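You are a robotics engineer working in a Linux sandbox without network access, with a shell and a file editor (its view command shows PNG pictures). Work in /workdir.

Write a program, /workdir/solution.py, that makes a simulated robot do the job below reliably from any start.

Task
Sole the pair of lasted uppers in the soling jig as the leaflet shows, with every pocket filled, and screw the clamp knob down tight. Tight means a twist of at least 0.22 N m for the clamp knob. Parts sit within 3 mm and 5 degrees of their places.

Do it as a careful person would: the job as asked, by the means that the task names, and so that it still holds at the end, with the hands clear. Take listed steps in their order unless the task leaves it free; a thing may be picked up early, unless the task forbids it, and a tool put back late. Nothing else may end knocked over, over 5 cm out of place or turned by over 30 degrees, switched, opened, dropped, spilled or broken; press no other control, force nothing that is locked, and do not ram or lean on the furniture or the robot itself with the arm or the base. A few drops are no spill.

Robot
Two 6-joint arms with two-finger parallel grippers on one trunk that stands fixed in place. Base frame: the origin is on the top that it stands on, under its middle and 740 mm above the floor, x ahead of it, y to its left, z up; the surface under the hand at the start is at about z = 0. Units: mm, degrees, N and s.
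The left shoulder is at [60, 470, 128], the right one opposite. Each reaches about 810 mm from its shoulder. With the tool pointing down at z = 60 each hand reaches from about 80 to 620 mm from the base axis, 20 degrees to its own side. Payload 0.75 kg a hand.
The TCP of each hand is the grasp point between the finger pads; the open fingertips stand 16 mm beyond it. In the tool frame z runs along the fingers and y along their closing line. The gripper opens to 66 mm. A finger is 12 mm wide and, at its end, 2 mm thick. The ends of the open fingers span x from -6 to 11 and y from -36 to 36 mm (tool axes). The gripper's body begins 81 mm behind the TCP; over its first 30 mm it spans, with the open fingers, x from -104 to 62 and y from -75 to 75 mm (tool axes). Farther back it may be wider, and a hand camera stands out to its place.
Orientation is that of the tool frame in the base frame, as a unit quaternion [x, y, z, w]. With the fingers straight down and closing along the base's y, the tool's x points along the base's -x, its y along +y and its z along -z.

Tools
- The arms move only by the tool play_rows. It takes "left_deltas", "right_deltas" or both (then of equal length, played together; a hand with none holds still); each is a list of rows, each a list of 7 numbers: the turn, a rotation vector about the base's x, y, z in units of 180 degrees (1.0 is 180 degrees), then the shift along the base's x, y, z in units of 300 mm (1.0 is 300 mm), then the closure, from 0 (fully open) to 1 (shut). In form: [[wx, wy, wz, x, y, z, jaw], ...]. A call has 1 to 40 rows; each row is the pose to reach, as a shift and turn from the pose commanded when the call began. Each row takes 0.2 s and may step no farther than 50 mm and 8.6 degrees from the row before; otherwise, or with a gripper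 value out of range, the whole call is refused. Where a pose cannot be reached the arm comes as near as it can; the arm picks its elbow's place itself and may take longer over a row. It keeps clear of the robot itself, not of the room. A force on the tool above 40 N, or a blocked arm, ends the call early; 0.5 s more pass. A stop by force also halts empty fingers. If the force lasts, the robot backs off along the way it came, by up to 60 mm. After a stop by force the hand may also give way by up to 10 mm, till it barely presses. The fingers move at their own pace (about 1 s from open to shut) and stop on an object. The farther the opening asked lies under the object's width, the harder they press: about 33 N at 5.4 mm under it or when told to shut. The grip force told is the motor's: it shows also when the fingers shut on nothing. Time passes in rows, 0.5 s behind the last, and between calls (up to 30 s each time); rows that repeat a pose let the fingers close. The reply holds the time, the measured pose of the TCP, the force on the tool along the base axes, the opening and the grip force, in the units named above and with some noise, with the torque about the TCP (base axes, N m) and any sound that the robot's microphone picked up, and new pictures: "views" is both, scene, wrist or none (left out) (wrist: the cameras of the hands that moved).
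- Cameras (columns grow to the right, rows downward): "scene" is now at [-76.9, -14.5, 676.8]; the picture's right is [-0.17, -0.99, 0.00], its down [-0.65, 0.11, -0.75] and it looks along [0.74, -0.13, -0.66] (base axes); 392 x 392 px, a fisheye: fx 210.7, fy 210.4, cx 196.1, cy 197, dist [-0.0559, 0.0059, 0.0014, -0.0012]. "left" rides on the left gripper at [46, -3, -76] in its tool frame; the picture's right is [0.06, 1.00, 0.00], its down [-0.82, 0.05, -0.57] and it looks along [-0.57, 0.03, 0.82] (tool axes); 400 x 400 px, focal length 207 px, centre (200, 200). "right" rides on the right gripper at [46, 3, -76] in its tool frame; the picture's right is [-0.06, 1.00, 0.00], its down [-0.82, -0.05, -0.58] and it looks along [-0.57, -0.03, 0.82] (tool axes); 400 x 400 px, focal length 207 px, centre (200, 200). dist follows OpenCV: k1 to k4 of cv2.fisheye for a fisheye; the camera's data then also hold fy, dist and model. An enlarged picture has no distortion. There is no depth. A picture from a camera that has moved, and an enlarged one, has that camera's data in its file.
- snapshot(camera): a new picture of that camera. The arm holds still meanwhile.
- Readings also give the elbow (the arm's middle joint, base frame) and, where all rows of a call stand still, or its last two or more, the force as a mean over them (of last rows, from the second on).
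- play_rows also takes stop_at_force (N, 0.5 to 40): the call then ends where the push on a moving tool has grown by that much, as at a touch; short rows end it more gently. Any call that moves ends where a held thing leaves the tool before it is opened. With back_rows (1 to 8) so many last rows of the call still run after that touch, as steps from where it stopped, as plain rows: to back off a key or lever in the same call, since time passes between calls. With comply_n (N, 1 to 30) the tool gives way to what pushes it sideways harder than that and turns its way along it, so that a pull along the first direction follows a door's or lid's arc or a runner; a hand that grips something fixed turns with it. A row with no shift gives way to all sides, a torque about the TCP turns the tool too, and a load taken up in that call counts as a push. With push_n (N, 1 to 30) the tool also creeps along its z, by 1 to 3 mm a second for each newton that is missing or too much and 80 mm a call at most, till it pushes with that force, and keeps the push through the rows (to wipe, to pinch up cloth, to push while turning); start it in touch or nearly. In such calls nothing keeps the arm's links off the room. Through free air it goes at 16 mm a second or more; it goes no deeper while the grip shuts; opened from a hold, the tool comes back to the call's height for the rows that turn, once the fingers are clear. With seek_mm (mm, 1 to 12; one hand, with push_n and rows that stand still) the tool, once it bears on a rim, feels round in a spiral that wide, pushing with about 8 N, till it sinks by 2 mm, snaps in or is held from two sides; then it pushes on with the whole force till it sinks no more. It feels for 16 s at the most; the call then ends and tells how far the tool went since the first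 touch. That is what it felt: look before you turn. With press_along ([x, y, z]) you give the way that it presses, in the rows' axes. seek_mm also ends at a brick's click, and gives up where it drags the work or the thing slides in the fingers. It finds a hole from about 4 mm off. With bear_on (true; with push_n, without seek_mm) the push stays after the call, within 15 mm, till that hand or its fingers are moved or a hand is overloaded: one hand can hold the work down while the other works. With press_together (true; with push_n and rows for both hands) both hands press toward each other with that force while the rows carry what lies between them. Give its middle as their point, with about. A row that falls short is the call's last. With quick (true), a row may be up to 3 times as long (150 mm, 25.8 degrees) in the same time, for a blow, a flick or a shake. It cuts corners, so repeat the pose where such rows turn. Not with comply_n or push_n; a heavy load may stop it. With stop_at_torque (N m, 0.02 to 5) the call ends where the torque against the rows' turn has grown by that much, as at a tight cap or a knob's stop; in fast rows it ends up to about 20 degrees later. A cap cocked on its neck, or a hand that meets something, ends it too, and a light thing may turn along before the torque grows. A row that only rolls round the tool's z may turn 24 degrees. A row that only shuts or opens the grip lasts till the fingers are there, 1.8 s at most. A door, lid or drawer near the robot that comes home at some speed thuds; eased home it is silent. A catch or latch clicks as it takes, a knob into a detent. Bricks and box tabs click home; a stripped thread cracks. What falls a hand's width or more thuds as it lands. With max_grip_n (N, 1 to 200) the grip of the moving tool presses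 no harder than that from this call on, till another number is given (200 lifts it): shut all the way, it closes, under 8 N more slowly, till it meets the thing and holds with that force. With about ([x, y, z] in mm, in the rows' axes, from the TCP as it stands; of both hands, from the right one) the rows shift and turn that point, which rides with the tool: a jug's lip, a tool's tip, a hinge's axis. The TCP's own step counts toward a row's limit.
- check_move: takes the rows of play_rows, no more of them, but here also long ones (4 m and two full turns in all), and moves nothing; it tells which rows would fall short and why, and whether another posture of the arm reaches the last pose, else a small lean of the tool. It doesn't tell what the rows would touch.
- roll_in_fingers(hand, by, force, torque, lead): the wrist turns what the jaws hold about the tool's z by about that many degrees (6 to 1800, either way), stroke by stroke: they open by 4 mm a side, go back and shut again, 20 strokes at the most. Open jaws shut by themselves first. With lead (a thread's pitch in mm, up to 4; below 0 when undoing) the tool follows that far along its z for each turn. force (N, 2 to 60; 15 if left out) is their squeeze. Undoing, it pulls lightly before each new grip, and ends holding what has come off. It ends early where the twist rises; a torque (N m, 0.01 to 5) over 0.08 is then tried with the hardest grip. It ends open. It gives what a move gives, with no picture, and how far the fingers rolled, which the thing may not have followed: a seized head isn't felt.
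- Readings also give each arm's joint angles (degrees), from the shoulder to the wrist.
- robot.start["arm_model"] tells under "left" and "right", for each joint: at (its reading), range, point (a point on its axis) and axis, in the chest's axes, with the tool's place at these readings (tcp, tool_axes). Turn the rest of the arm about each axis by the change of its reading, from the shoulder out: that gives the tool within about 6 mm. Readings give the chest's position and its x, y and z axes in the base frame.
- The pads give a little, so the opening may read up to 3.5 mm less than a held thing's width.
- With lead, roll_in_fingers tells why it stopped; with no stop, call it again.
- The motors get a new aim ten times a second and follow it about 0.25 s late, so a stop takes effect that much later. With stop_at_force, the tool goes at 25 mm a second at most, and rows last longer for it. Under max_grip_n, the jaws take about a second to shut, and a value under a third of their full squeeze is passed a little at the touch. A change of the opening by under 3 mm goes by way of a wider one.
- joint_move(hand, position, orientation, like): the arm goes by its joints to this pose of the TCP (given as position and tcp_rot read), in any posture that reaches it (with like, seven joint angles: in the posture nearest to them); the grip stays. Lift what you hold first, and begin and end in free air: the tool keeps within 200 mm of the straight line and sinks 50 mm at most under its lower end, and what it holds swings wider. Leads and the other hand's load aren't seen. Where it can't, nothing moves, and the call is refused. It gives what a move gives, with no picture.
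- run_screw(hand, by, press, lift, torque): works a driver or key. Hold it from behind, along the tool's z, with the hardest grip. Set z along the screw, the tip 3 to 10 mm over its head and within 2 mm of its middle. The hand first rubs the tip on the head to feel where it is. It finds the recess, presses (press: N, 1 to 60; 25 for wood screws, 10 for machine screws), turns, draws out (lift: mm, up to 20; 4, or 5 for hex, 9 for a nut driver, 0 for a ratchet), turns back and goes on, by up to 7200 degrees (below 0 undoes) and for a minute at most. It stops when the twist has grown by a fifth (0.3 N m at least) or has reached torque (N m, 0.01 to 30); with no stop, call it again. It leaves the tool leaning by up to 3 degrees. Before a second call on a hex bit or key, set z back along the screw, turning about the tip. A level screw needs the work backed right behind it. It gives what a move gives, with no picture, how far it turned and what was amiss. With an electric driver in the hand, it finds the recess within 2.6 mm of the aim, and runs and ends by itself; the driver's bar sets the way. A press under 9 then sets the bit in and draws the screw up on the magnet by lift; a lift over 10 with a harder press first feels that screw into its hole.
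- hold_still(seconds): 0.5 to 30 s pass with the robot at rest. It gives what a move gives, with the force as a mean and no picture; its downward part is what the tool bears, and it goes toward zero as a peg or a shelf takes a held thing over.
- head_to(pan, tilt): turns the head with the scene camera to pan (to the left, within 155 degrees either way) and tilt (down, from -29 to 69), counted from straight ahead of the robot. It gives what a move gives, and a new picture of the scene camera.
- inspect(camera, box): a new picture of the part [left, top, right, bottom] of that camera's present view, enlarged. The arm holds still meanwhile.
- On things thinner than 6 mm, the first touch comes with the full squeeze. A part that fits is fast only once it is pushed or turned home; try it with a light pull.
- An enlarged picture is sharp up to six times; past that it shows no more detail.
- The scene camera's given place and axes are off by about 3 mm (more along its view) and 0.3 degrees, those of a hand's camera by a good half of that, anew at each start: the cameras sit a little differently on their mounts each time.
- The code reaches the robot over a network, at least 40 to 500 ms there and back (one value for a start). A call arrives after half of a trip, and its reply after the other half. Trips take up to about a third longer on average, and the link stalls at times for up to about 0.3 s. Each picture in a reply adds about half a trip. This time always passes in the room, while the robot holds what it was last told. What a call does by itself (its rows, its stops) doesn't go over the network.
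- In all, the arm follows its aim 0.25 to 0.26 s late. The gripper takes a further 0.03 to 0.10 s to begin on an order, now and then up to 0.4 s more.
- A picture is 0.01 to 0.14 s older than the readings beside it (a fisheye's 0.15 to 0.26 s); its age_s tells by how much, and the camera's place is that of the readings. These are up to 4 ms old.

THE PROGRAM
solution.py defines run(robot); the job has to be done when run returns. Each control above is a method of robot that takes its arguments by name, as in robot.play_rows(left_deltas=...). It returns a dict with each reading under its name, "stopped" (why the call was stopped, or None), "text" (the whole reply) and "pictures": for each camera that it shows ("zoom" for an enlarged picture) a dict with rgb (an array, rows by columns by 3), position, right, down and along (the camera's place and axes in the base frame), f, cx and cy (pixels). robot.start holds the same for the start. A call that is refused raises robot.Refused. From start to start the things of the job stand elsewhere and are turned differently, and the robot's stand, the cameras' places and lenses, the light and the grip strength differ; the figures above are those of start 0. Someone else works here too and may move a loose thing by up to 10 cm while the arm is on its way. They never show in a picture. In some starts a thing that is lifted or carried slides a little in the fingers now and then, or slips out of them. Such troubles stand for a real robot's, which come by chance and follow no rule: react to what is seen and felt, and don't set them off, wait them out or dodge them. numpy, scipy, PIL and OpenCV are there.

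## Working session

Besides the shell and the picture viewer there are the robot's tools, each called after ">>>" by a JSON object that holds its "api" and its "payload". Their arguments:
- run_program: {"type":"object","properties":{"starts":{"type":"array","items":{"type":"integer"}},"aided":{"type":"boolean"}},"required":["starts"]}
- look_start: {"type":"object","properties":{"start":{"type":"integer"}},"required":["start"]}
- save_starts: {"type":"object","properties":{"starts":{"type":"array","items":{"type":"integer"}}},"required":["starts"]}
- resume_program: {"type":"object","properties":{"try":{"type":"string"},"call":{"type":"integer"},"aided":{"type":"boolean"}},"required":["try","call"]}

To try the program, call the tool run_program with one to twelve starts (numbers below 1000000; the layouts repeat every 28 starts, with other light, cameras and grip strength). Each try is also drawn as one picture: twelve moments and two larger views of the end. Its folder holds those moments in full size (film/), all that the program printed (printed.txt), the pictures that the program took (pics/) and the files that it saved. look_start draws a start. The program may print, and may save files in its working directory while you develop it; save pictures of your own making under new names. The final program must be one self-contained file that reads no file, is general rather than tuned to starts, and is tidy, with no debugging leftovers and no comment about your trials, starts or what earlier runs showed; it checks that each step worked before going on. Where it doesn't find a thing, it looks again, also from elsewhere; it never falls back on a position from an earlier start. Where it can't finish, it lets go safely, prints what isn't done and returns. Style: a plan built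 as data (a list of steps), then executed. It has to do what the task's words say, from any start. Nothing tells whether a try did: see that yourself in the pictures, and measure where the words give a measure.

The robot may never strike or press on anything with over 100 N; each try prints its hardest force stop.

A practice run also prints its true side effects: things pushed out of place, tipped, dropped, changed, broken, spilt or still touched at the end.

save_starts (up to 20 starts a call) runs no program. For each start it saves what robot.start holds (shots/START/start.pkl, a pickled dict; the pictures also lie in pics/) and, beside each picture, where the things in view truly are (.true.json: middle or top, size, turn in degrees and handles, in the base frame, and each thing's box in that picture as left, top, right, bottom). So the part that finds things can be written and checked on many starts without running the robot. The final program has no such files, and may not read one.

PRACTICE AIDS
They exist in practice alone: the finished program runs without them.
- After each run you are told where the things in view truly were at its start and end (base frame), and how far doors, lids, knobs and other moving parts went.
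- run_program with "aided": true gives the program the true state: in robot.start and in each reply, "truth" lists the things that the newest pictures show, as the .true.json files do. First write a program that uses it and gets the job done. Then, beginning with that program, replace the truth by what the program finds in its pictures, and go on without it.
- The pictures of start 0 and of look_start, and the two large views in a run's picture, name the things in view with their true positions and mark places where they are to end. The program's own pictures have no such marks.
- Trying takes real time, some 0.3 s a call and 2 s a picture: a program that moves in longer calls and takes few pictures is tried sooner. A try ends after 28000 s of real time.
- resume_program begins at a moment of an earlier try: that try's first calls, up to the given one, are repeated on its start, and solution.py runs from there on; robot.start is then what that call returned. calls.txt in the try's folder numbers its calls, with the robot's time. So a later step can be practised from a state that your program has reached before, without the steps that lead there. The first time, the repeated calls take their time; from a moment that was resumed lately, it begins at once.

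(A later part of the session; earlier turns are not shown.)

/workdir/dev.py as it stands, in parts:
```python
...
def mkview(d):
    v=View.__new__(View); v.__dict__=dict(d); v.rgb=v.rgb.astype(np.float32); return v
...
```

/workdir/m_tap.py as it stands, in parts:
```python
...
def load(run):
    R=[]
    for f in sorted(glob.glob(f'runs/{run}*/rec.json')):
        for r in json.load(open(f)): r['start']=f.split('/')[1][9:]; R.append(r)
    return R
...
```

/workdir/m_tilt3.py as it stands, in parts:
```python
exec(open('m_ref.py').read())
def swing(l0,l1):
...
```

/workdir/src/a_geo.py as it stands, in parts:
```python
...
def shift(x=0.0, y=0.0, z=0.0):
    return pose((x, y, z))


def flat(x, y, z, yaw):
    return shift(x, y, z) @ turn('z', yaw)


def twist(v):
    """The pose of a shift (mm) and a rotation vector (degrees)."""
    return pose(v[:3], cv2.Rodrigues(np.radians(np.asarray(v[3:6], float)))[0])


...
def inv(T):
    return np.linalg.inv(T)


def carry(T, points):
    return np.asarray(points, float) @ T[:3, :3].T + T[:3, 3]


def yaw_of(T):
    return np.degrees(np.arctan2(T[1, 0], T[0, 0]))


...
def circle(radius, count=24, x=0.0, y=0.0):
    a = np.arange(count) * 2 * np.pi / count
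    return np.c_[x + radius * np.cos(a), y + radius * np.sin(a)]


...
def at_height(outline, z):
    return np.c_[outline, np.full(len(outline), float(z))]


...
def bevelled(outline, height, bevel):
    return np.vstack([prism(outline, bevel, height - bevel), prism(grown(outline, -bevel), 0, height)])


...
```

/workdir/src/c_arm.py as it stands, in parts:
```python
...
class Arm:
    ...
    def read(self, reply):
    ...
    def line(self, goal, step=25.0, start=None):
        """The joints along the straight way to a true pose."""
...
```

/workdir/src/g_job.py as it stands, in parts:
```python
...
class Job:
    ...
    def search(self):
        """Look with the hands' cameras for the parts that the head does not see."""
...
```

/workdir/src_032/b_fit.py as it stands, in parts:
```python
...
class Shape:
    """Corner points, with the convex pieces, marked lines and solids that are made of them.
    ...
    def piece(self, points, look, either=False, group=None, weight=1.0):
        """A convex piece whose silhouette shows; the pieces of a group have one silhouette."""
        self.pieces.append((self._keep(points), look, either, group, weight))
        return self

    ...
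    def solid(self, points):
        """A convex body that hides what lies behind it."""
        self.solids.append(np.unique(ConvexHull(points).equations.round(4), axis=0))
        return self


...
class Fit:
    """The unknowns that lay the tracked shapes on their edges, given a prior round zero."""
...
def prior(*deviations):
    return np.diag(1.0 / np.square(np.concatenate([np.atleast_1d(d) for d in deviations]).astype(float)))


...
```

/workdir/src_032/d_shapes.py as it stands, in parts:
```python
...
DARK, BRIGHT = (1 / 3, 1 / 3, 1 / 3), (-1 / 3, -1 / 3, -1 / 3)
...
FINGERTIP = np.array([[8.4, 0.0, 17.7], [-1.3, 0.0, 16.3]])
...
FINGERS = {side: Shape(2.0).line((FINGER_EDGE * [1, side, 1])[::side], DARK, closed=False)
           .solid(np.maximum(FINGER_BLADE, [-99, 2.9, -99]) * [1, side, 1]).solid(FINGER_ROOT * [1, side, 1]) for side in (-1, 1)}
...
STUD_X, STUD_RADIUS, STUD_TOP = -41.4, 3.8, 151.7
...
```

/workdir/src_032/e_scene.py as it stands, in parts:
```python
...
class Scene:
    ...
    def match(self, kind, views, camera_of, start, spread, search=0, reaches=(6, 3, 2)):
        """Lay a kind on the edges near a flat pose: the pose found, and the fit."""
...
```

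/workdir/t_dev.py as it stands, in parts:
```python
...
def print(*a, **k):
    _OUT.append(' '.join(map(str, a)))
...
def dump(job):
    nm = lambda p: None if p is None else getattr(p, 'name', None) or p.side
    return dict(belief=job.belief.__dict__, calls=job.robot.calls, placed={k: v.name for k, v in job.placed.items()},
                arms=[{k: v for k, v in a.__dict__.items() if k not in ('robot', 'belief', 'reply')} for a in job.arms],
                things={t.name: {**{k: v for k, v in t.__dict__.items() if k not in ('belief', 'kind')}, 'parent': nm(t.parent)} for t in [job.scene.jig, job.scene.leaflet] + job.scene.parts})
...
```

```bash
cd /workdir && cat src/b_fit.py
```

```text
# ---------------------------------------------------------------- fitting shapes to the edges in pictures

class Shape:
    """Corner points, with the convex pieces, marked lines and solids that are made of them.

    A look is a colour weighting that rises from the inside of an edge to its outside.
    """

    def __init__(self, margin=1.5):
        self.margin = margin
        self.points = np.zeros((0, 3))
        self.pieces, self.lines, self.solids = [], [], []

    def _keep(self, points):
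        first = len(self.points)
        self.points = np.vstack([self.points, points])
        return np.arange(first, len(self.points))

    def piece(self, points, look, either=False, group=None, weight=1.0):
        """A convex piece whose silhouette shows; the pieces of a group have one silhouette."""
        self.pieces.append((self._keep(points), look, either, group, weight))
        return self

    def line(self, points, look, either=False, weight=1.0, closed=True):
        """An edge that runs anticlockwise round its inside; a closed one shows only from above."""
        index = self._keep(points)
        self.lines.append((np.r_[index, index[0]] if closed else index, look, either, weight))
        return self

    def solid(self, points):
        """A convex body that hides what lies behind it."""
        self.solids.append(np.unique(ConvexHull(points).equations.round(4), axis=0))
        return self


class View:
    """A picture without distortion, and its camera's pose as given."""

    def __init__(self, picture):
        self.rgb = picture['rgb'].astype(np.float32)
        self.f = float(picture['f'])
        self.centre = np.array([picture['cx'], picture['cy']], float) - 0.5
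        axes = np.array([picture['right'], picture['down'], picture['along']]).T
        self.given = pose(picture['position'], Rotation.from_matrix(axes).as_matrix())
        self.size = np.array(self.rgb.shape[1::-1])

    def pixels(self, points):
        return self.centre + self.f * points[:, :2] / np.maximum(points[:, 2:], 1.0)

    def rays(self, pixels):
        return np.c_[(np.atleast_2d(pixels) - self.centre) / self.f, np.ones(len(np.atleast_2d(pixels)))]

    def colours(self, pixels):
        maps = pixels.astype(np.float32).reshape(len(pixels), -1, 2)
        found = cv2.remap(self.rgb, maps, None, cv2.INTER_LINEAR, borderMode=cv2.BORDER_REPLICATE)
        return found.reshape(*pixels.shape[:-1], 3)


def hidden(points, shape, T, margin):
    """Which points (camera frame) lie behind the solids of a shape at T."""
    back = inv(T)
    eye, ends = back[:3, 3], carry(back, points)
    result = np.zeros(len(points), bool)
    for planes in shape.solids:
        start = planes[:, :3] @ eye + planes[:, 3] - margin
        rate = (ends - eye) @ planes[:, :3].T
        meet = -start / np.where(np.abs(rate) < 1e-9, 1e-9, rate)
        enter = np.where(rate < 0, meet, 0).max(1)
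        leave = np.where(rate >= 0, meet, 1).min(1)
        result |= np.maximum(enter, 0) < np.minimum(leave, 1)
    return result


class Edges:
    """Sample points on the edges that a shape at T (camera frame) shows in a view."""

    def __init__(self, view, shape, T, covers, spacing=4.0):
        seen = carry(T, shape.points)
        flat_points = view.pixels(seen)
        spans, unions = [], {}
        for index, look, either, group, weight in shape.pieces:
            if seen[index, 2].min() < 12:
                continue
            ring = index[cv2.convexHull(flat_points[index].astype(np.float32), returnPoints=False).ravel()]
            if weight:
                spans.append((np.r_[ring, ring[0]], 1.0, look, either, group, weight))
            if group:
                mask = unions.setdefault(group, np.zeros(view.size[::-1], np.uint8))
                cv2.fillConvexPoly(mask, np.round(flat_points[ring] * 16).astype(np.int32), 1, shift=4)
        eye_height = inv(T)[2, 3]
        for index, look, either, weight in shape.lines:
            if index[0] != index[-1] or eye_height > shape.points[index, 2].max():
                spans.append((index, -1.0, look, either, None, weight))
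        parts = [self._sample(view, seen, flat_points, span, unions, spacing) for span in spans]
        table = np.vstack(parts) if parts else np.zeros((0, 12))
        first, second, share = table[:, 0].astype(int), table[:, 1].astype(int), table[:, 2:3]
        points = seen[first] * (1 - share) + seen[second] * share
        keep = np.ones(len(table), bool)
        for other, where, margin in covers:
            keep &= ~hidden(points, other, where, margin)
        table = table[keep]
        self.first, self.second, self.share = first[keep], second[keep], share[keep]
        self.pixels, self.normals, self.looks = table[:, 3:5], table[:, 5:7], table[:, 7:10]
        self.either, self.weights = table[:, 10] > 0, table[:, 11]
        self.view, self.points = view, self.among(shape.points)

    @staticmethod
    def _sample(view, seen, flat_points, span, unions, spacing):
        ring, side, look, either, group, weight = span
        a, b = ring[:-1], ring[1:]
        ahead = (seen[a, 2] > 12) & (seen[b, 2] > 12)
        a, b = a[ahead], b[ahead]
        step = flat_points[b] - flat_points[a]
        lengths = norm(step)
        ends = np.cumsum(lengths)
        if not len(ends) or ends[-1] < 2 * spacing:
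            return np.zeros((0, 12))
        marks = np.arange(spacing / 2, ends[-1], spacing)
        k = np.searchsorted(ends, marks)
        t = 1 - (ends[k] - marks) / np.maximum(lengths[k], 1e-9)
        pixels = flat_points[a[k]] + t[:, None] * step[k]
        normals = side * unit(np.c_[step[k, 1], -step[k, 0]])
        share = t * seen[a[k], 2] / (t * seen[a[k], 2] + (1 - t) * seen[b[k], 2])
        table = np.c_[a[k], b[k], share, pixels, normals, np.tile([*look, either, weight], (len(k), 1))]
        table = table[np.all((pixels > 3) & (pixels < view.size - 4), 1)]
        if group:
            beyond = np.round(table[:, 3:5] + 2.0 * table[:, 5:7]).astype(int)
            table = table[unions[group][beyond[:, 1], beyond[:, 0]] == 0]
        return table

    def __len__(self):
        return len(self.pixels)

    def among(self, points):
        return points[self.first] * (1 - self.share) + points[self.second] * self.share

    def offsets(self, T, points=None):
        """How far the samples have moved outward, in pixels, if the shape is at T."""
        moved = self.view.pixels(carry(T, self.points if points is None else points))
        return np.sum((moved - self.pixels) * self.normals, 1)

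    def scan(self, reach):
        """Find the candidate edges along each sample's normal: their offsets and strengths."""
        steps = np.arange(-reach - 2, reach + 3.0)
        across = np.c_[-self.normals[:, 1], self.normals[:, 0]]
        grid = self.pixels[:, None] + steps[:, None] * self.normals[:, None]
        colours = sum(self.view.colours(grid + side * across[:, None]) for side in (-1, 0, 1)) / 3
        value = np.einsum('nsc,nc->ns', colours, self.looks)
        slope = value[:, 2:] - value[:, :-2]
        slope = np.where(self.either[:, None], np.abs(slope), slope)
        left, mid, right = slope[:, :-2], slope[:, 1:-1], slope[:, 2:]
        peak = (mid > left) & (mid >= right)
        self.found = steps[2:-2] + np.where(peak, (right - left) / np.maximum(4 * mid - 2 * left - 2 * right, 1e-6), 0)
        level = colours.max(2)
        contrast = mid / (np.maximum(level[:, 4:], level[:, :-4]) + 30)
        self.strength = np.where(peak, np.clip((contrast - 0.02) / 0.12, 0, 1) + 0.3 * np.clip(contrast, 0, 1), 0)

    def choose(self, offsets, spread):
        """The likeliest candidate for each sample, and how much it counts."""
        score = self.strength * np.exp(-0.5 * ((self.found - offsets[:, None]) / spread) ** 2)
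        best = score.argmax(1)
        rows = np.arange(len(best))
        return self.found[rows, best], np.minimum(score[rows, best], 1.0)

    def vote(self, reach):
        """The shift of the whole pattern within the picture that meets the most edges, and its score."""
        pad = reach + 2
        smooth = cv2.GaussianBlur(self.view.rgb, (0, 0), 1.3)
        level = cv2.dilate(smooth.max(2), np.ones((5, 5), np.uint8))[..., None] + 30
        slopes = [np.pad(np.gradient(smooth, axis=a) / level, ((pad, pad), (pad, pad), (0, 0))) for a in (1, 0)]
        total = np.zeros((2 * reach + 1,) * 2)
        for (u, v), n, look, either in zip(np.round(self.pixels).astype(int) + pad, self.normals, self.looks, self.either):
            window = np.s_[v - reach:v + reach + 1, u - reach:u + reach + 1]
            slope = (n[0] * slopes[0][window] + n[1] * slopes[1][window]) @ look
            total += np.tanh((np.abs(slope) * 0.6 if either else np.maximum(slope, 0)) / 0.05)
        v, u = np.unravel_index(total.argmax(), total.shape)
        return np.array([u - reach, v - reach], float), total.max() / max(len(self), 1)


def edges_in(layout, spacing=4.0):
    """The edges of every tracked shape. A layout lists (view, shape, pose in the camera frame, tracked)."""
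    return [Edges(view, shape, T, [(s, W, s.margin) for v, s, W, _ in layout if v is view and s is not shape], spacing)
            for view, shape, T, tracked in layout if tracked]


def tracked_poses(layout):
    return [T for _, _, T, tracked in layout if tracked]


def linearise(layout_of, x, edges):
    """The change of each sample's pixel position with the unknowns."""
    def pixels(values):
        return np.vstack([e.view.pixels(carry(T, e.points)) for e, T in zip(edges, tracked_poses(layout_of(values)))])
    base = pixels(x)
    return np.stack([(pixels(x + step) - base) / 0.01 for step in 0.01 * np.eye(len(x))], 2)


def coarse_fit(layout_of, x, information, reach):
    """Move the unknowns so that the first tracked shape lies where its pattern fits best."""
    edges = edges_in(layout_of(x), 6.0)[:1]
    if len(edges[0]) < 6:
        return x, 0.0
    offset, score = edges[0].vote(reach)
    J = linearise(layout_of, x, edges).reshape(-1, len(x))
    weight = 10.0 / len(edges[0])
    wanted = np.tile(offset, len(edges[0]))
    return x + np.linalg.solve(weight * J.T @ J + information, weight * J.T @ wanted), score


class Fit:
    """The unknowns that lay the tracked shapes on their edges, given a prior round zero."""

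    NOISE = 1.0

    def __init__(self, layout_of, x, information, reaches=(8, 4, 2)):
        for reach in reaches:
            edges = edges_in(layout_of(x))
            J = np.einsum('nk,nkj->nj', np.vstack([e.normals for e in edges]), linearise(layout_of, x, edges))
            cuts = np.cumsum([len(e) for e in edges])[:-1]
            trust = np.concatenate([e.weights for e in edges]) / self.NOISE ** 2
            step = np.zeros(len(x))
            for e in edges:
                if len(e):
                    e.scan(reach + 1)
            for spread in np.geomspace(reach * 0.6, max(0.7, reach * 0.2), 6):
                picks = [e.choose(o, spread) if len(e) else (o, o) for e, o in zip(edges, np.split(J @ step, cuts))]
                found, weight = (np.concatenate(column) for column in zip(*picks))
                weighted = J.T * (weight * trust / max(1.0, spread))
                step = np.linalg.solve(weighted @ J + information, weighted @ found - information @ x)
            x = x + step
        self.x, self.edges, self.picks = x, edges, picks
        self.evidence = weighted @ J
        self.covariance = np.linalg.inv(self.evidence + information)
        self.counts = [len(e) for e in edges]
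        self.scores = [float(np.average(w, weights=e.weights)) if len(e) else 0.0 for e, (_, w) in zip(edges, picks)]
        self.merit = np.dot(self.scores, self.counts) / max(sum(self.counts), 1)


def prior(*deviations):
    return np.diag(1.0 / np.square(np.concatenate([np.atleast_1d(d) for d in deviations]).astype(float)))


class Belief:
    """Named groups of unknowns with one joint Gaussian estimate."""

    def __init__(self):
        self.mean, self.covariance, self.index = np.zeros(0), np.zeros((0, 0)), {}

    def __getitem__(self, name):
        return self.mean[self.index[name]]

    def reset(self, name, deviations):
        if name not in self.index:
            self.index[name] = np.arange(len(self.mean), len(self.mean) + len(deviations))
            self.mean = np.pad(self.mean, (0, len(deviations)))
            self.covariance = np.pad(self.covariance, (0, len(deviations)))
        self.fade(name, 0.0, deviations)

    def fade(self, name, kept, deviations):
        """Let a group forget what it knew, down to the kept share."""
        i = self.index[name]
        self.mean[i] *= kept
        self.covariance[i] *= kept
        self.covariance[:, i] *= kept
        self.covariance[i, i] += (1 - kept ** 2) * np.square(deviations)

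    def loosen(self, name, deviations):
        i = self.index[name]
        self.covariance[i, i] += np.square(deviations)

    def deviation(self, name):
        return np.sqrt(np.diag(self.covariance)[self.index[name]])

    def fit(self, names, layout_from, reaches=(8, 4, 2), search=0, guesses=({},)):
        """Fit these groups to pictures; layout_from takes their values. The belief stays as it is.

        Each guess maps (group, place) to a first offset; the best of the fits that begin there is given.
        """
        index = np.concatenate([self.index[n] for n in names])
        known = {n: self.mean[i] for n, i in self.index.items()}
        cuts = np.cumsum([len(self.index[n]) for n in names])[:-1]
        information = np.linalg.inv(self.covariance[np.ix_(index, index)])

        def values(x):
            return {**known, **dict(zip(names, np.split(self.mean[index] + x, cuts)))}

        def layout_of(x):
            return layout_from(values(x))

        def fit_from(guess):
            x = np.zeros(len(index))
            for (name, place), offset in guess.items():
                x[index == self.index[name][place]] = offset
            if search:
                x, _ = coarse_fit(layout_of, x, information, search)
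            fit = Fit(layout_of, x, information, reaches)
            fit.index, fit.information, fit.values = index, information, values(fit.x)
            fit.surprise = float(np.sqrt(fit.x @ information @ fit.x))
            return fit

        return max(map(fit_from, guesses), key=lambda fit: fit.merit - fit.surprise / 100)

    def accept(self, fit):
        gain = self.covariance[:, fit.index] @ fit.information
        self.mean = self.mean + gain @ fit.x
        change = self.covariance[np.ix_(fit.index, fit.index)] - fit.covariance
        self.covariance = self.covariance - gain @ change @ gain.T
        self.covariance = (self.covariance + self.covariance.T) / 2
```

```bash
cd /workdir && cat > m_own.py <<'EOF'
import sys,glob,re,numpy as np
# first in-hand correction per kind and per start
np.set_printoptions(precision=1,suppress=True,linewidth=200)
R={}
for run in sys.argv[1:]:
  for f in sorted(glob.glob(f'/workdir/runs/{run}_*/out.txt')):
    L=open(f).read().split('\n'); row={}
    for i,l in enumerate(L):
        if l.startswith('  choice'): kind=re.sub(r'left |right |lasted ','',re.match(r'  choice (.*?) \d+ \[',l).group(1)).split()[-1]; side=re.search(r'\] (\w)',l).group(1); armed='RELAY' not in l
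        elif l.startswith('  gap 0.0') and armed:
            armed=False
            j=i+1
            if not L[j].startswith('  L'): continue
            own=np.array(re.search(r'own \[(.*)\]',L[j]).group(1).split(),float)
            R.setdefault(kind,[]).append(own); row.setdefault(kind,[]).append(f'{side}{own[0]:.1f}/{own[2]:.1f}')
    print(f.split('/')[-2], ' '.join(k+' '+','.join(row[k]) for k in ('knob','cap','bar','pad') if k in row))
for k,v in R.items(): v=np.array(v); print(k,len(v),np.median(v,0),1.48*np.median(np.abs(v-np.median(v,0)),0))
EOF
python m_own.py 028 032
```

```text
028_start1 
028_start10 pad l-1.0/1.1
028_start11 knob r-1.6/1.6 cap l0.1/-0.0,r-0.4/0.3 bar r-1.1/0.8 pad l-0.9/0.9,l-1.8/1.3,l-2.2/-0.2,r-0.6/1.3,r-0.9/0.6,r-0.7/0.7
028_start13 knob r-2.2/2.2 cap l-1.8/-0.1,r-0.7/0.2 bar r-1.0/-0.1 pad l0.7/2.0,l-1.4/1.1,l-0.4/1.0,r-2.0/2.2,r-0.7/0.9,r-1.7/-1.1
028_start14 knob r-0.6/0.6 cap l-0.1/-0.4,r0.8/0.3 bar r0.7/0.1 pad l-0.7/0.5,l-0.7/-0.9,l-1.8/0.8,r-0.1/0.6,r-1.0/0.8,r-0.4/-0.7
028_start15 pad l-0.4/0.7,l0.4/1.4
028_start16 knob l1.0/1.2 cap l-0.0/0.1,r1.3/-0.3 bar r-0.3/0.8 pad l-0.1/0.1,l-1.7/0.8,l0.3/1.6,r0.1/0.8,r-1.3/0.5,r-0.2/0.9
028_start2 knob r1.1/0.6 cap l0.1/-0.0,r1.2/0.1 bar r-1.4/0.5 pad l2.2/0.7,l-0.4/1.4,l0.4/0.9,r-0.7/1.4,r-0.1/0.4,r0.5/1.2
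028_start3 knob l-0.3/-1.0 cap l0.2/-0.1,r-0.3/0.3 bar r-0.6/0.6 pad l-1.0/0.6,l-1.5/0.5,l0.6/1.6,r-0.5/0.1,r-1.2/0.9,r0.1/0.5
028_start4 knob l0.4/1.8 cap l2.4/0.1,r0.1/-0.3 bar r0.5/0.5 pad l-0.8/1.1,l1.1/1.8,l0.3/2.5,r1.3/0.4,r0.3/1.4,r-0.0/1.5
028_start6 knob l1.5/0.4 cap l-2.4/0.9,r0.3/0.3 bar r-0.3/-0.2 pad l0.9/1.6,l1.2/2.3,l1.0/1.6,r-1.1/2.2,r-1.6/0.7,r0.3/0.5
028_start8 knob r-0.1/0.4 cap l3.1/0.7,r0.1/0.2 bar r0.3/-0.5 pad l-1.3/0.8,l-0.8/0.9,l-1.0/1.4,r-0.1/0.5,r0.3/0.9,r-1.9/2.6,r0.4/0.9
032_start0 knob r-1.5/1.2 cap l-0.7/-0.2,r0.3/0.2 bar r-0.1/0.6 pad l-0.6/0.5,l-1.4/0.1,l0.2/1.1,r0.1/-0.1,r-0.5/0.1,r-0.6/0.5,r-0.4/0.2
032_start1 knob r-1.8/3.0 cap l-1.4/-0.4,r1.0/0.3 bar r-0.1/-0.1 pad l0.9/1.0,l1.3/1.0,l-1.4/-0.3,r-1.0/0.1,r-0.6/0.1,r-0.6/-0.8
032_start10 
032_start12 knob r-0.4/0.6 cap l0.9/0.4,r0.2/0.2 bar r0.4/1.4 pad l2.9/1.1,l-0.0/0.9,l2.7/1.4,r-0.9/1.3,r0.2/0.1,r-0.0/-0.3
032_start14 knob r-1.5/2.3 cap l0.1/-0.4,r0.5/0.1 bar r1.0/0.3 pad l-2.2/0.1,l-1.4/-1.1,l-1.9/0.4,r-0.2/0.3,r-0.1/0.7,r-0.4/-1.0
032_start15 knob r-1.9/2.1 cap l0.3/0.5,r1.5/0.1 bar r0.3/0.3 pad l2.3/0.7,l0.6/1.7,l3.0/-0.2,r1.2/0.4,r-0.6/-0.0,r-0.2/0.4,r0.3/-0.9
032_start17 knob l-2.8/1.7 cap l-0.4/0.3,r-1.3/0.2 bar r-1.1/-0.1 pad l-1.2/0.8,l-1.2/0.3,l-0.6/0.4,r-1.2/0.5,r-0.9/0.4,r-1.6/-0.0
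032_start18 knob r-0.0/0.9 cap l0.2/2.7,r1.0/3.3 bar r-1.4/1.0 pad l0.6/2.4,l1.0/1.8,l0.3/1.2,l0.7/-0.4,l-1.0/-1.2,l-0.8/0.1,r-0.8/0.1,r-0.3/0.4,r0.5/-0.1
032_start19 knob l1.2/2.4,l2.0/1.5,l1.2/2.0 cap l1.6/-0.0,r-0.0/0.4 bar r0.7/0.6 pad l1.6/1.5,l-1.4/1.0,l2.2/1.4,l0.2/1.1,r0.4/0.6,r-0.7/0.1,r-0.8/1.9
032_start5 knob r-0.2/1.1 cap l0.2/0.4,r0.3/0.1 bar r-0.2/0.3 pad l0.5/1.0,l-1.1/1.2,l0.2/1.1,r-0.0/0.8,r-0.6/0.8,r-0.6/1.8
032_start7 knob l-3.3/1.4 cap l-2.4/-0.7,r-0.4/-0.8 bar l-1.4/-0.7 pad l-3.0/-0.2,l-1.8/0.4,l-2.5/0.0,r-1.0/-0.2,r-1.1/-0.4,r-0.7/-0.2
032_start9 knob r-1.1/1.0 cap l-0.1/-0.1,r-0.8/0.2 bar r-0.3/1.7 pad l-0.7/1.2,l-1.8/-1.3,l-1.7/0.6,r-0.7/0.2,r-1.3/-0.0,r-1.2/0.0
outsole 48 [-0.1  0.1  0.3  0.2 -0.1  0. ] [0.4 0.1 0.3 0.3 0.1 0.3]
midsole 50 [ 0.   0.   0.6 -0.4 -0.3 -0.1] [0.4 0.1 0.3 0.7 0.1 0.3]
shank 50 [-0.1  0.   0.4  0.  -0.3  0. ] [0.7 0.1 0.4 0.1 0.1 0.1]
light 46 [-0.1  0.   0.4  0.   0.   0. ] [1.  0.1 0.7 0.1 0.1 0.1]
pad 130 [-0.6  0.   0.7  0.   0.   0. ] [1.  0.1 0.7 0.  0.  0. ]
upper 40 [ 0.1  0.  -0.2  0.2  0.   0.3] [0.6 0.3 0.4 0.7 0.3 0.3]
cap 40 [ 0.1  0.   0.2  0.1  0.1 -0.1] [0.7 0.1 0.2 0.1 0.1 0.3]
bar 20 [-0.2  0.1  0.4  0.1  0.1  0.1] [1.  0.1 0.6 0.2 0.3 0.1]
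knob 22 [-0.3  0.   1.3  0.  -0.5  0. ] [1.9 0.1 1.  0.1 0.1 0. ]
```

```bash
cd /workdir && cat m_ref.py; cat dev.py; cat > m_knob.py <<'EOF'
exec(open('m_ref.py').read())
import re
cases=[]
for f in sorted(glob.glob('runs/028_*/out.txt')+glob.glob('runs/032_*/out.txt')):
    t=open(f).read()
    if '== tightening' not in t: continue
    seg=t[t.rindex('== clamp knob'):t.index('== tightening')].split('\n')
    k=max(i for i,l in enumerate(seg) if l.startswith('   miss')); n=int(re.match(r'  L(\d+)',seg[k-1]).group(1))
    L=pickle.load(open(f.replace('out.txt','log.pkl'),'rb')); l=[x for x in L if x['n']==n][0]
    g=max(i for i,x in enumerate(seg) if x.startswith('  gap 0.0')); n0=int(re.match(r'  L(\d+)',seg[g-1]).group(1)); l0=[x for x in L if x['n']==n0][0]
    cases.append((f.split('/')[1],l,l0))
pickle.dump(cases,open('knob_cases.pkl','wb')); print(len(cases))
EOF
python m_knob.py
```

```text
exec(open('dev.py').read())
def collect(runs,want,pred):
    """looks in which a thing whose kind name contains want lies still"""
    out=[]
    for r in runs:
        for n,l in looks(r).items():
            for name,(k,T) in l['things'].items():
                if want in k and pred(l,name,T):
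                    C=inv(l['cam'])@T; u=l['v'].pixels(carry(C,[KIND[k].middle]))[0]
                    if 0<C[2,3]<300 and np.all(np.abs(u-l['v'].size/2)<170): out.append((l,name,k,T))
    return out
def mkobs(l,name,k,T,key,Tn,spread):
    v=l['v']; J=l['things']['jig'][1]; side=l['side']; M=inv(l['cam'])@l['tool']
    others=[(KIND[kk],TT) for nn,(kk,TT) in l['things'].items() if nn not in (name,'jig','leaflet') and norm(TT[:2,3]-T[:2,3])<140]
    def layout(x,S):
        B=inv(l['cam']@twist(x[:6])); out=[(v,s,B@Tn@twist(x[6:12]),True) for s in S[key]] if isinstance(S.get(key),list) else [(v,S[n],B@Tn@twist(x[6:12]),True) for n in S if n.startswith(key)]
        out+=[(v,s,B@J,True) for s in JIG.shapes]+[(v,s,B@TT,False) for kk,TT in others for s in kk.shapes]
        return out+[(v,FINGERS[s],M@shift(y=s*l['gap']/2),False) for s in(-1,1)]
    return dict(x=np.zeros(12),info=prior([.7,.7,.7,.15,.15,.15],spread),layout=layout,l=l)
def show(obs,idx):
    sheet([cv2.resize(drawfit(O(obs[i]),obs[i]['l']['v'],1.5),(450,450),interpolation=cv2.INTER_AREA) for i in idx],4)
def level(T,z): return flat(T[0,3],T[1,3],z,yaw_of(T))
import pickle,glob,json,sys,time
for f in sorted(glob.glob('/workdir/src/*.py')):
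    exec(compile(open(f).read(),f,'exec'))
np.set_printoptions(precision=2,suppress=True,linewidth=200)
def draw(view,items,scale=2):
    im=cv2.resize(np.clip(view.rgb[...,::-1],0,255).astype(np.uint8),None,fx=scale,fy=scale,interpolation=cv2.INTER_CUBIC)
    for px,col in items:
        for u in px: cv2.circle(im,tuple(np.round(((u+.5)*scale-.5)*16).astype(int)),14,col,-1,cv2.LINE_AA,4)
    return im
def sheet(ims,cols,path='/tmp/m.png'):
    S=max(max(i.shape[:2]) for i in ims); o=[]
    for i in ims:
        c=np.zeros((S,S,3),np.uint8); c[:i.shape[0],:i.shape[1]]=i; o.append(c)
    while len(o)%cols: o.append(np.zeros((S,S,3),np.uint8))
    cv2.imwrite(path,np.vstack([np.hstack(o[i:i+cols]) for i in range(0,len(o),cols)]))
def reading(l,h): return pose(l[h+'_position'],Rotation.from_quat(l[h+'_tcp_rot']).as_matrix())
def drawfit(fit,view,scale=2):
    it=[]
    for e,(f,w) in zip(fit.edges,fit.picks):
        if e.view is view and len(e): it+=[(e.pixels[w>0.4],(0,255,0)),(e.pixels[w<=0.4],(0,0,255))]
    return draw(view,it,scale)
def bundle(build,th,th0,ths,obs,reaches=(4,3,2,2),verbose=True,spacing=3.0):
    """build(th)->dict name->Shape. obs: dicts with x, info, layout(x,shapes)."""
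    th=np.array(th,float); n=len(th); Pth=np.diag(1/np.square(ths))
    for reach in reaches:
        S=build(th); names={id(s):k for k,s in S.items()}
        dS=[build(th+0.01*e) for e in np.eye(n)]
        D={k:np.stack([(d[k].points-S[k].points)/0.01 for d in dS],2) for k in S}
        data=[]
        for o in obs:
            lo=lambda x:o['layout'](x,S); lay=lo(o['x']); E=edges_in(lay,spacing); tr=[l for l in lay if l[3]]
            Jx=np.einsum('nk,nkj->nj',np.vstack([e.normals for e in E]),linearise(lo,o['x'],E)); Jt=[]
            for e,(v,s,T,_) in zip(E,tr):
                if not len(e): continue
                e.scan(reach+1)
                G=np.stack([(e.offsets(T,e.points+0.01*a)-e.offsets(T))/0.01 for a in np.eye(3)],1)
                if id(s) in names:
                    d=D[names[id(s)]]; dP=d[e.first]*(1-e.share[...,None])+d[e.second]*e.share[...,None]; Jt.append(np.einsum('nk,nkj->nj',G,dP))
                else: Jt.append(np.zeros((len(e),n)))
            E=[e for e in E if len(e)]
            if not E: continue
            data.append(dict(o=o,E=E,Jx=Jx,Jt=np.vstack(Jt),dx=np.zeros(len(o['x'])),cuts=np.cumsum([len(e) for e in E])[:-1],tw=np.concatenate([e.weights for e in E])))
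        dt=np.zeros(n)
        for spread in np.geomspace(reach*0.6,max(0.7,reach*0.2),5):
            H=Pth.copy(); g=-Pth@(th-th0); 
            for d in data:
                off=d['Jx']@d['dx']+d['Jt']@dt
                pk=[e.choose(a,spread) for e,a in zip(d['E'],np.split(off,d['cuts']))]
                f,w=(np.concatenate(c) for c in zip(*pk)); d['res']=f-off; d['w']=w; w=w*d['tw']; o=d['o']
                o['edges'],o['picks']=d['E'],pk
                A=(d['Jx'].T*w)@d['Jx']+o['info']; B=(d['Jx'].T*w)@d['Jt']; a=(d['Jx'].T*w)@f-o['info']@o['x']
                d['Ai']=np.linalg.inv(A); d['B']=B; d['a']=a
                H+=(d['Jt'].T*w)@d['Jt']-B.T@d['Ai']@B; g+=(d['Jt'].T*w)@f-B.T@d['Ai']@a
            dt=np.linalg.solve(H,g)
            for d in data: d['dx']=d['Ai']@(d['a']-d['B']@dt)
        th=th+dt
        for d in data: d['o']['x']=d['o']['x']+d['dx']; d['o']['score']=d['w'].mean()
        r=np.concatenate([d['res'] for d in data]); w=np.concatenate([d['w'] for d in data])
        if verbose: print('reach',reach,'rms',np.sqrt((w*r*r).sum()/w.sum()).round(3),'score',w.mean().round(3),'step',np.abs(dt).max().round(2),flush=True)
    return th,np.sqrt(np.diag(np.linalg.inv(H)))
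class O:
    def __init__(s,o): s.edges,s.picks=o['edges'],o['picks']
def partviews(name=None):
    out=[]
    for d in pickle.load(open('/workdir/partviews.pkl','rb')):
        if name and name not in d['t']['name']: continue
        v=View.__new__(View); v.__dict__=dict(d['view']); v.rgb=v.rgb.astype(np.float32); d['v']=v
        d['P']=flat(*d['t']['centre'][:2],0,d['t']['yaw']); out.append(d)
    return out
def rectify(v,C,z,L=180,W=80,k=6):
    X,Y=np.meshgrid((np.arange(L*k)+.5)/k-L/2,W/2-(np.arange(W*k)+.5)/k)
    px=v.pixels(carry(C,np.c_[X.ravel(),Y.ravel(),np.full(X.size,z)])).reshape(*X.shape,2).astype(np.float32)
    im=np.clip(cv2.remap(v.rgb,px,None,cv2.INTER_CUBIC)[...,::-1],0,255).astype(np.uint8).copy()
    for x in range(-(L//20)*10,L//2+1,10):
        for y in range(-(W//20)*10,W//2+1,10): cv2.circle(im,(int((x+L/2)*k),int((W/2-y)*k)),3 if x==0 or y==0 else 1,(0,255,255),-1)
    return im
def mkview(d):
    v=View.__new__(View); v.__dict__=dict(d); v.rgb=v.rgb.astype(np.float32); return v
def looks(run):
    L=pickle.load(open(sorted(glob.glob(f'/workdir/runs/{run}*/log.pkl'))[0],'rb')); out={}
    for l in L:
        if l['n']>0: l['v']=mkview(l['view']); out[l['n']]=l
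    return out
KIND={k.name:k for k in [JIG,LEAFLET]+[s.kind for s in PLAN if s.kind]}
def crop(l,name,T=None,half=40,out=450,dots=True):
    k=KIND[l['things'][name][0]]; T=l['things'][name][1] if T is None else T; v=l['v']; C=inv(l['cam'])@T
    c=v.pixels(carry(C,[k.middle+[0,0,k.height*.7]]))[0]; h=half*v.f/C[2,3]; s=out/(2*h)
    M=np.array([[s,0,out/2-s*c[0]],[0,s,out/2-s*c[1]]]); im=cv2.warpAffine(np.clip(v.rgb[...,::-1],0,255).astype(np.uint8),M,(out,out),flags=cv2.INTER_CUBIC)
    if dots:
        for sh in k.shapes:
            for u in Edges(v,sh,C,[],max(1.5,9/s)).pixels: cv2.circle(im,tuple(np.round((M[:,:2]@u+M[:,2])*16).astype(int)),14,(0,255,255),-1,cv2.LINE_AA,4)
    cv2.putText(im,f"{l['n']} {l['step']}",(3,14),0,.5,(0,255,0)); return im
20
```

```bash
cd /workdir && cat > m_knob2.py <<'EOF'
exec(open('m_ref.py').read())
cases=pickle.load(open('knob_cases.pkl','rb'))
def shape_of(r,h,bev,hole,hz,wh=1.0,top=0):
    body=bevelled(circle(r),h,bev); s=Shape(0.3).piece(body,DARK).solid(body)
    if hole: s.line(at_height(circle(hole),h-hz),DARK,weight=wh)
    return s
def run(shape,tilt=0.4,depth=3):
    out=[]
    for name,l,l0 in cases:
        v=mkview(l['view']); K=l['things']['clamp knob 19'][1]; J=l['things']['jig'][1]; K0=flat(*K[:3,3],yaw_of(K)); B=inv(l['cam']); M=B@l['tool']
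        lay=lambda x:[(v,shape,B@K0@twist(x),True)]+[(v,FINGERS[s],M@shift(y=s*l['gap']/2),False) for s in(-1,1)]
        f=Fit(lay,np.zeros(6),prior([3,3,depth,tilt,tilt,.1]),(4,2,2)); T=K0@twist(f.x)
        stud=carry(J,[STUD_X,0,0]); d=(inv(K0)[:3,:3]@(T[:3,3]-stud)); tip=carry(inv(T)@l['tool'],FINGERTIP)[:,2].min()
        out.append([d[0],d[1],T[2,3],f.x[4],f.merit,tip,np.degrees(np.arcsin((inv(K0)@l['tool'])[0,2]))])
    return np.array(out)
if __name__=='__main__':
  o=run(shape_of(18,18,1,4.4,.5),2)
  for c,r in zip(cases,o): print(c[0],c[1]['side'][0],r.round(1))
  for args in ((18,18,1,4.4,.5),(17.8,18,1,4.4,.5),(17.6,18,1,4.4,.5),(17.8,18,.3,4.4,.5),(17.8,18,1.8,4.4,.5),(17.8,18,1,4.4,.5,3),(17.8,18,1,4.1,.5,3),(17.8,18,1,0,0)):
    for tilt in (0.1,2):
      o=run(shape_of(*args),tilt); print(args,tilt,o.mean(0).round(2),o.std(0).round(2))
EOF
python m_knob2.py
```

```text
028_start11 r [  2.7  -0.1 141.9  -1.4   0.6   7.8   5.9]
028_start13 r [  2.2  -0.1 144.5  -1.9   0.6   8.3   5.6]
028_start14 r [  2.3   0.1 143.5  -1.8   0.6   9.1   6.8]
028_start16 l [  1.3   0.1 145.7  -1.    0.6   6.    5.8]
028_start2 r [  0.6  -0.8 145.2  -0.8   0.5   6.7  -7.4]
028_start3 l [  0.2   0.6 148.   -0.3   0.7   2.8 -13.9]
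028_start4 l [  0.7   0.2 145.2  -0.6   0.6   9.3  -7.1]
028_start6 l [  1.    0.2 148.   -0.5   0.7   5.5 -13.6]
028_start8 r [  0.3  -0.5 147.2  -0.1   0.6   5.2  -7.7]
032_start0 r [  0.3  -0.2 145.1   0.4   0.6   4.5  12.4]
032_start1 r [  2.5   0.2 145.2  -1.8   0.7   8.5   4.5]
032_start12 r [  0.5  -0.5 148.1  -0.8   0.6   5.   -8.1]
032_start14 r [  2.1  -0.1 146.9  -1.7   0.6   8.4   5.2]
032_start15 r [  2.6  -0.1 144.1  -1.7   0.6   8.5   5.4]
032_start17 l [  1.4  -0.1 142.9  -0.8   0.6   5.4   6. ]
032_start18 r [  1.   -0.7 146.8  -0.3   0.6   6.   -7.5]
032_start19 l [  2.2   0.2 144.3  -1.    0.6   5.6  12.3]
032_start5 r [  0.6  -0.5 146.9  -0.9   0.6   6.4  -7.8]
032_start7 l [  1.3   0.1 143.3  -0.9   0.6   7.6   4.7]
032_start9 r [  2.2   0.1 144.   -1.7   0.6   7.4   6.6]
(18, 18, 1, 4.4, 0.5) 0.1 [  1.17  -0.07 145.45  -0.01   0.59   6.49   0.41] [0.75 0.33 1.69 0.   0.04 1.59 8.22]
(18, 18, 1, 4.4, 0.5) 2 [  1.39  -0.1  145.33  -0.98   0.62   6.7    0.41] [0.84 0.35 1.77 0.64 0.04 1.69 8.22]
(17.8, 18, 1, 4.4, 0.5) 0.1 [  0.78  -0.08 146.26  -0.01   0.59   5.68   0.41] [0.71 0.32 1.79 0.   0.04 1.6  8.22]
(17.8, 18, 1, 4.4, 0.5) 2 [  1.06  -0.1  146.08  -1.09   0.61   5.96   0.41] [0.74 0.34 1.89 0.62 0.05 1.7  8.22]
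(17.6, 18, 1, 4.4, 0.5) 0.1 [  0.43  -0.09 146.99  -0.01   0.57   4.95   0.41] [0.6  0.32 1.85 0.   0.04 1.6  8.22]
(17.6, 18, 1, 4.4, 0.5) 2 [  0.79  -0.11 146.76  -1.25   0.6    5.28   0.41] [0.73 0.37 2.02 0.55 0.05 1.72 8.22]
(17.8, 18, 0.3, 4.4, 0.5) 0.1 [  1.24  -0.12 145.12  -0.     0.59   6.82   0.41] [0.91 0.33 1.93 0.01 0.04 1.79 8.22]
(17.8, 18, 0.3, 4.4, 0.5) 2 [  1.26  -0.13 145.14  -0.34   0.61   6.84   0.41] [1.   0.32 1.93 0.75 0.04 1.94 8.22]
(17.8, 18, 1.8, 4.4, 0.5) 0.1 [  0.53  -0.04 147.36  -0.01   0.57   4.57   0.41] [0.67 0.34 1.86 0.01 0.05 1.36 8.22]
(17.8, 18, 1.8, 4.4, 0.5) 2 [  0.92  -0.09 147.05  -1.87   0.6    5.02   0.41] [0.66 0.37 1.91 0.6  0.05 1.52 8.22]
(17.8, 18, 1, 4.4, 0.5, 3) 0.1 [  0.69  -0.08 146.14  -0.01   0.64   5.8    0.41] [0.52 0.32 1.64 0.01 0.05 1.56 8.22]
(17.8, 18, 1, 4.4, 0.5, 3) 2 [  1.17  -0.09 145.85  -1.2    0.68   6.21   0.41] [0.77 0.36 1.85 0.9  0.05 1.72 8.22]
(17.8, 18, 1, 4.1, 0.5, 3) 0.1 [  0.42  -0.08 146.7   -0.01   0.65   5.24   0.41] [0.69 0.33 1.75 0.01 0.05 1.7  8.22]
(17.8, 18, 1, 4.1, 0.5, 3) 2 [  0.87  -0.08 146.43  -1.5    0.69   5.64   0.41] [0.82 0.33 1.84 1.02 0.04 1.85 8.22]
(17.8, 18, 1, 0, 0) 0.1 [  1.15  -0.1  146.02   0.     0.56   5.91   0.41] [1.01 0.34 2.1  0.   0.06 1.61 8.22]
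(17.8, 18, 1, 0, 0) 2 [  1.04  -0.1  146.19   0.32   0.59   5.64   0.41] [0.73 0.33 1.96 1.54 0.05 1.51 8.22]
```

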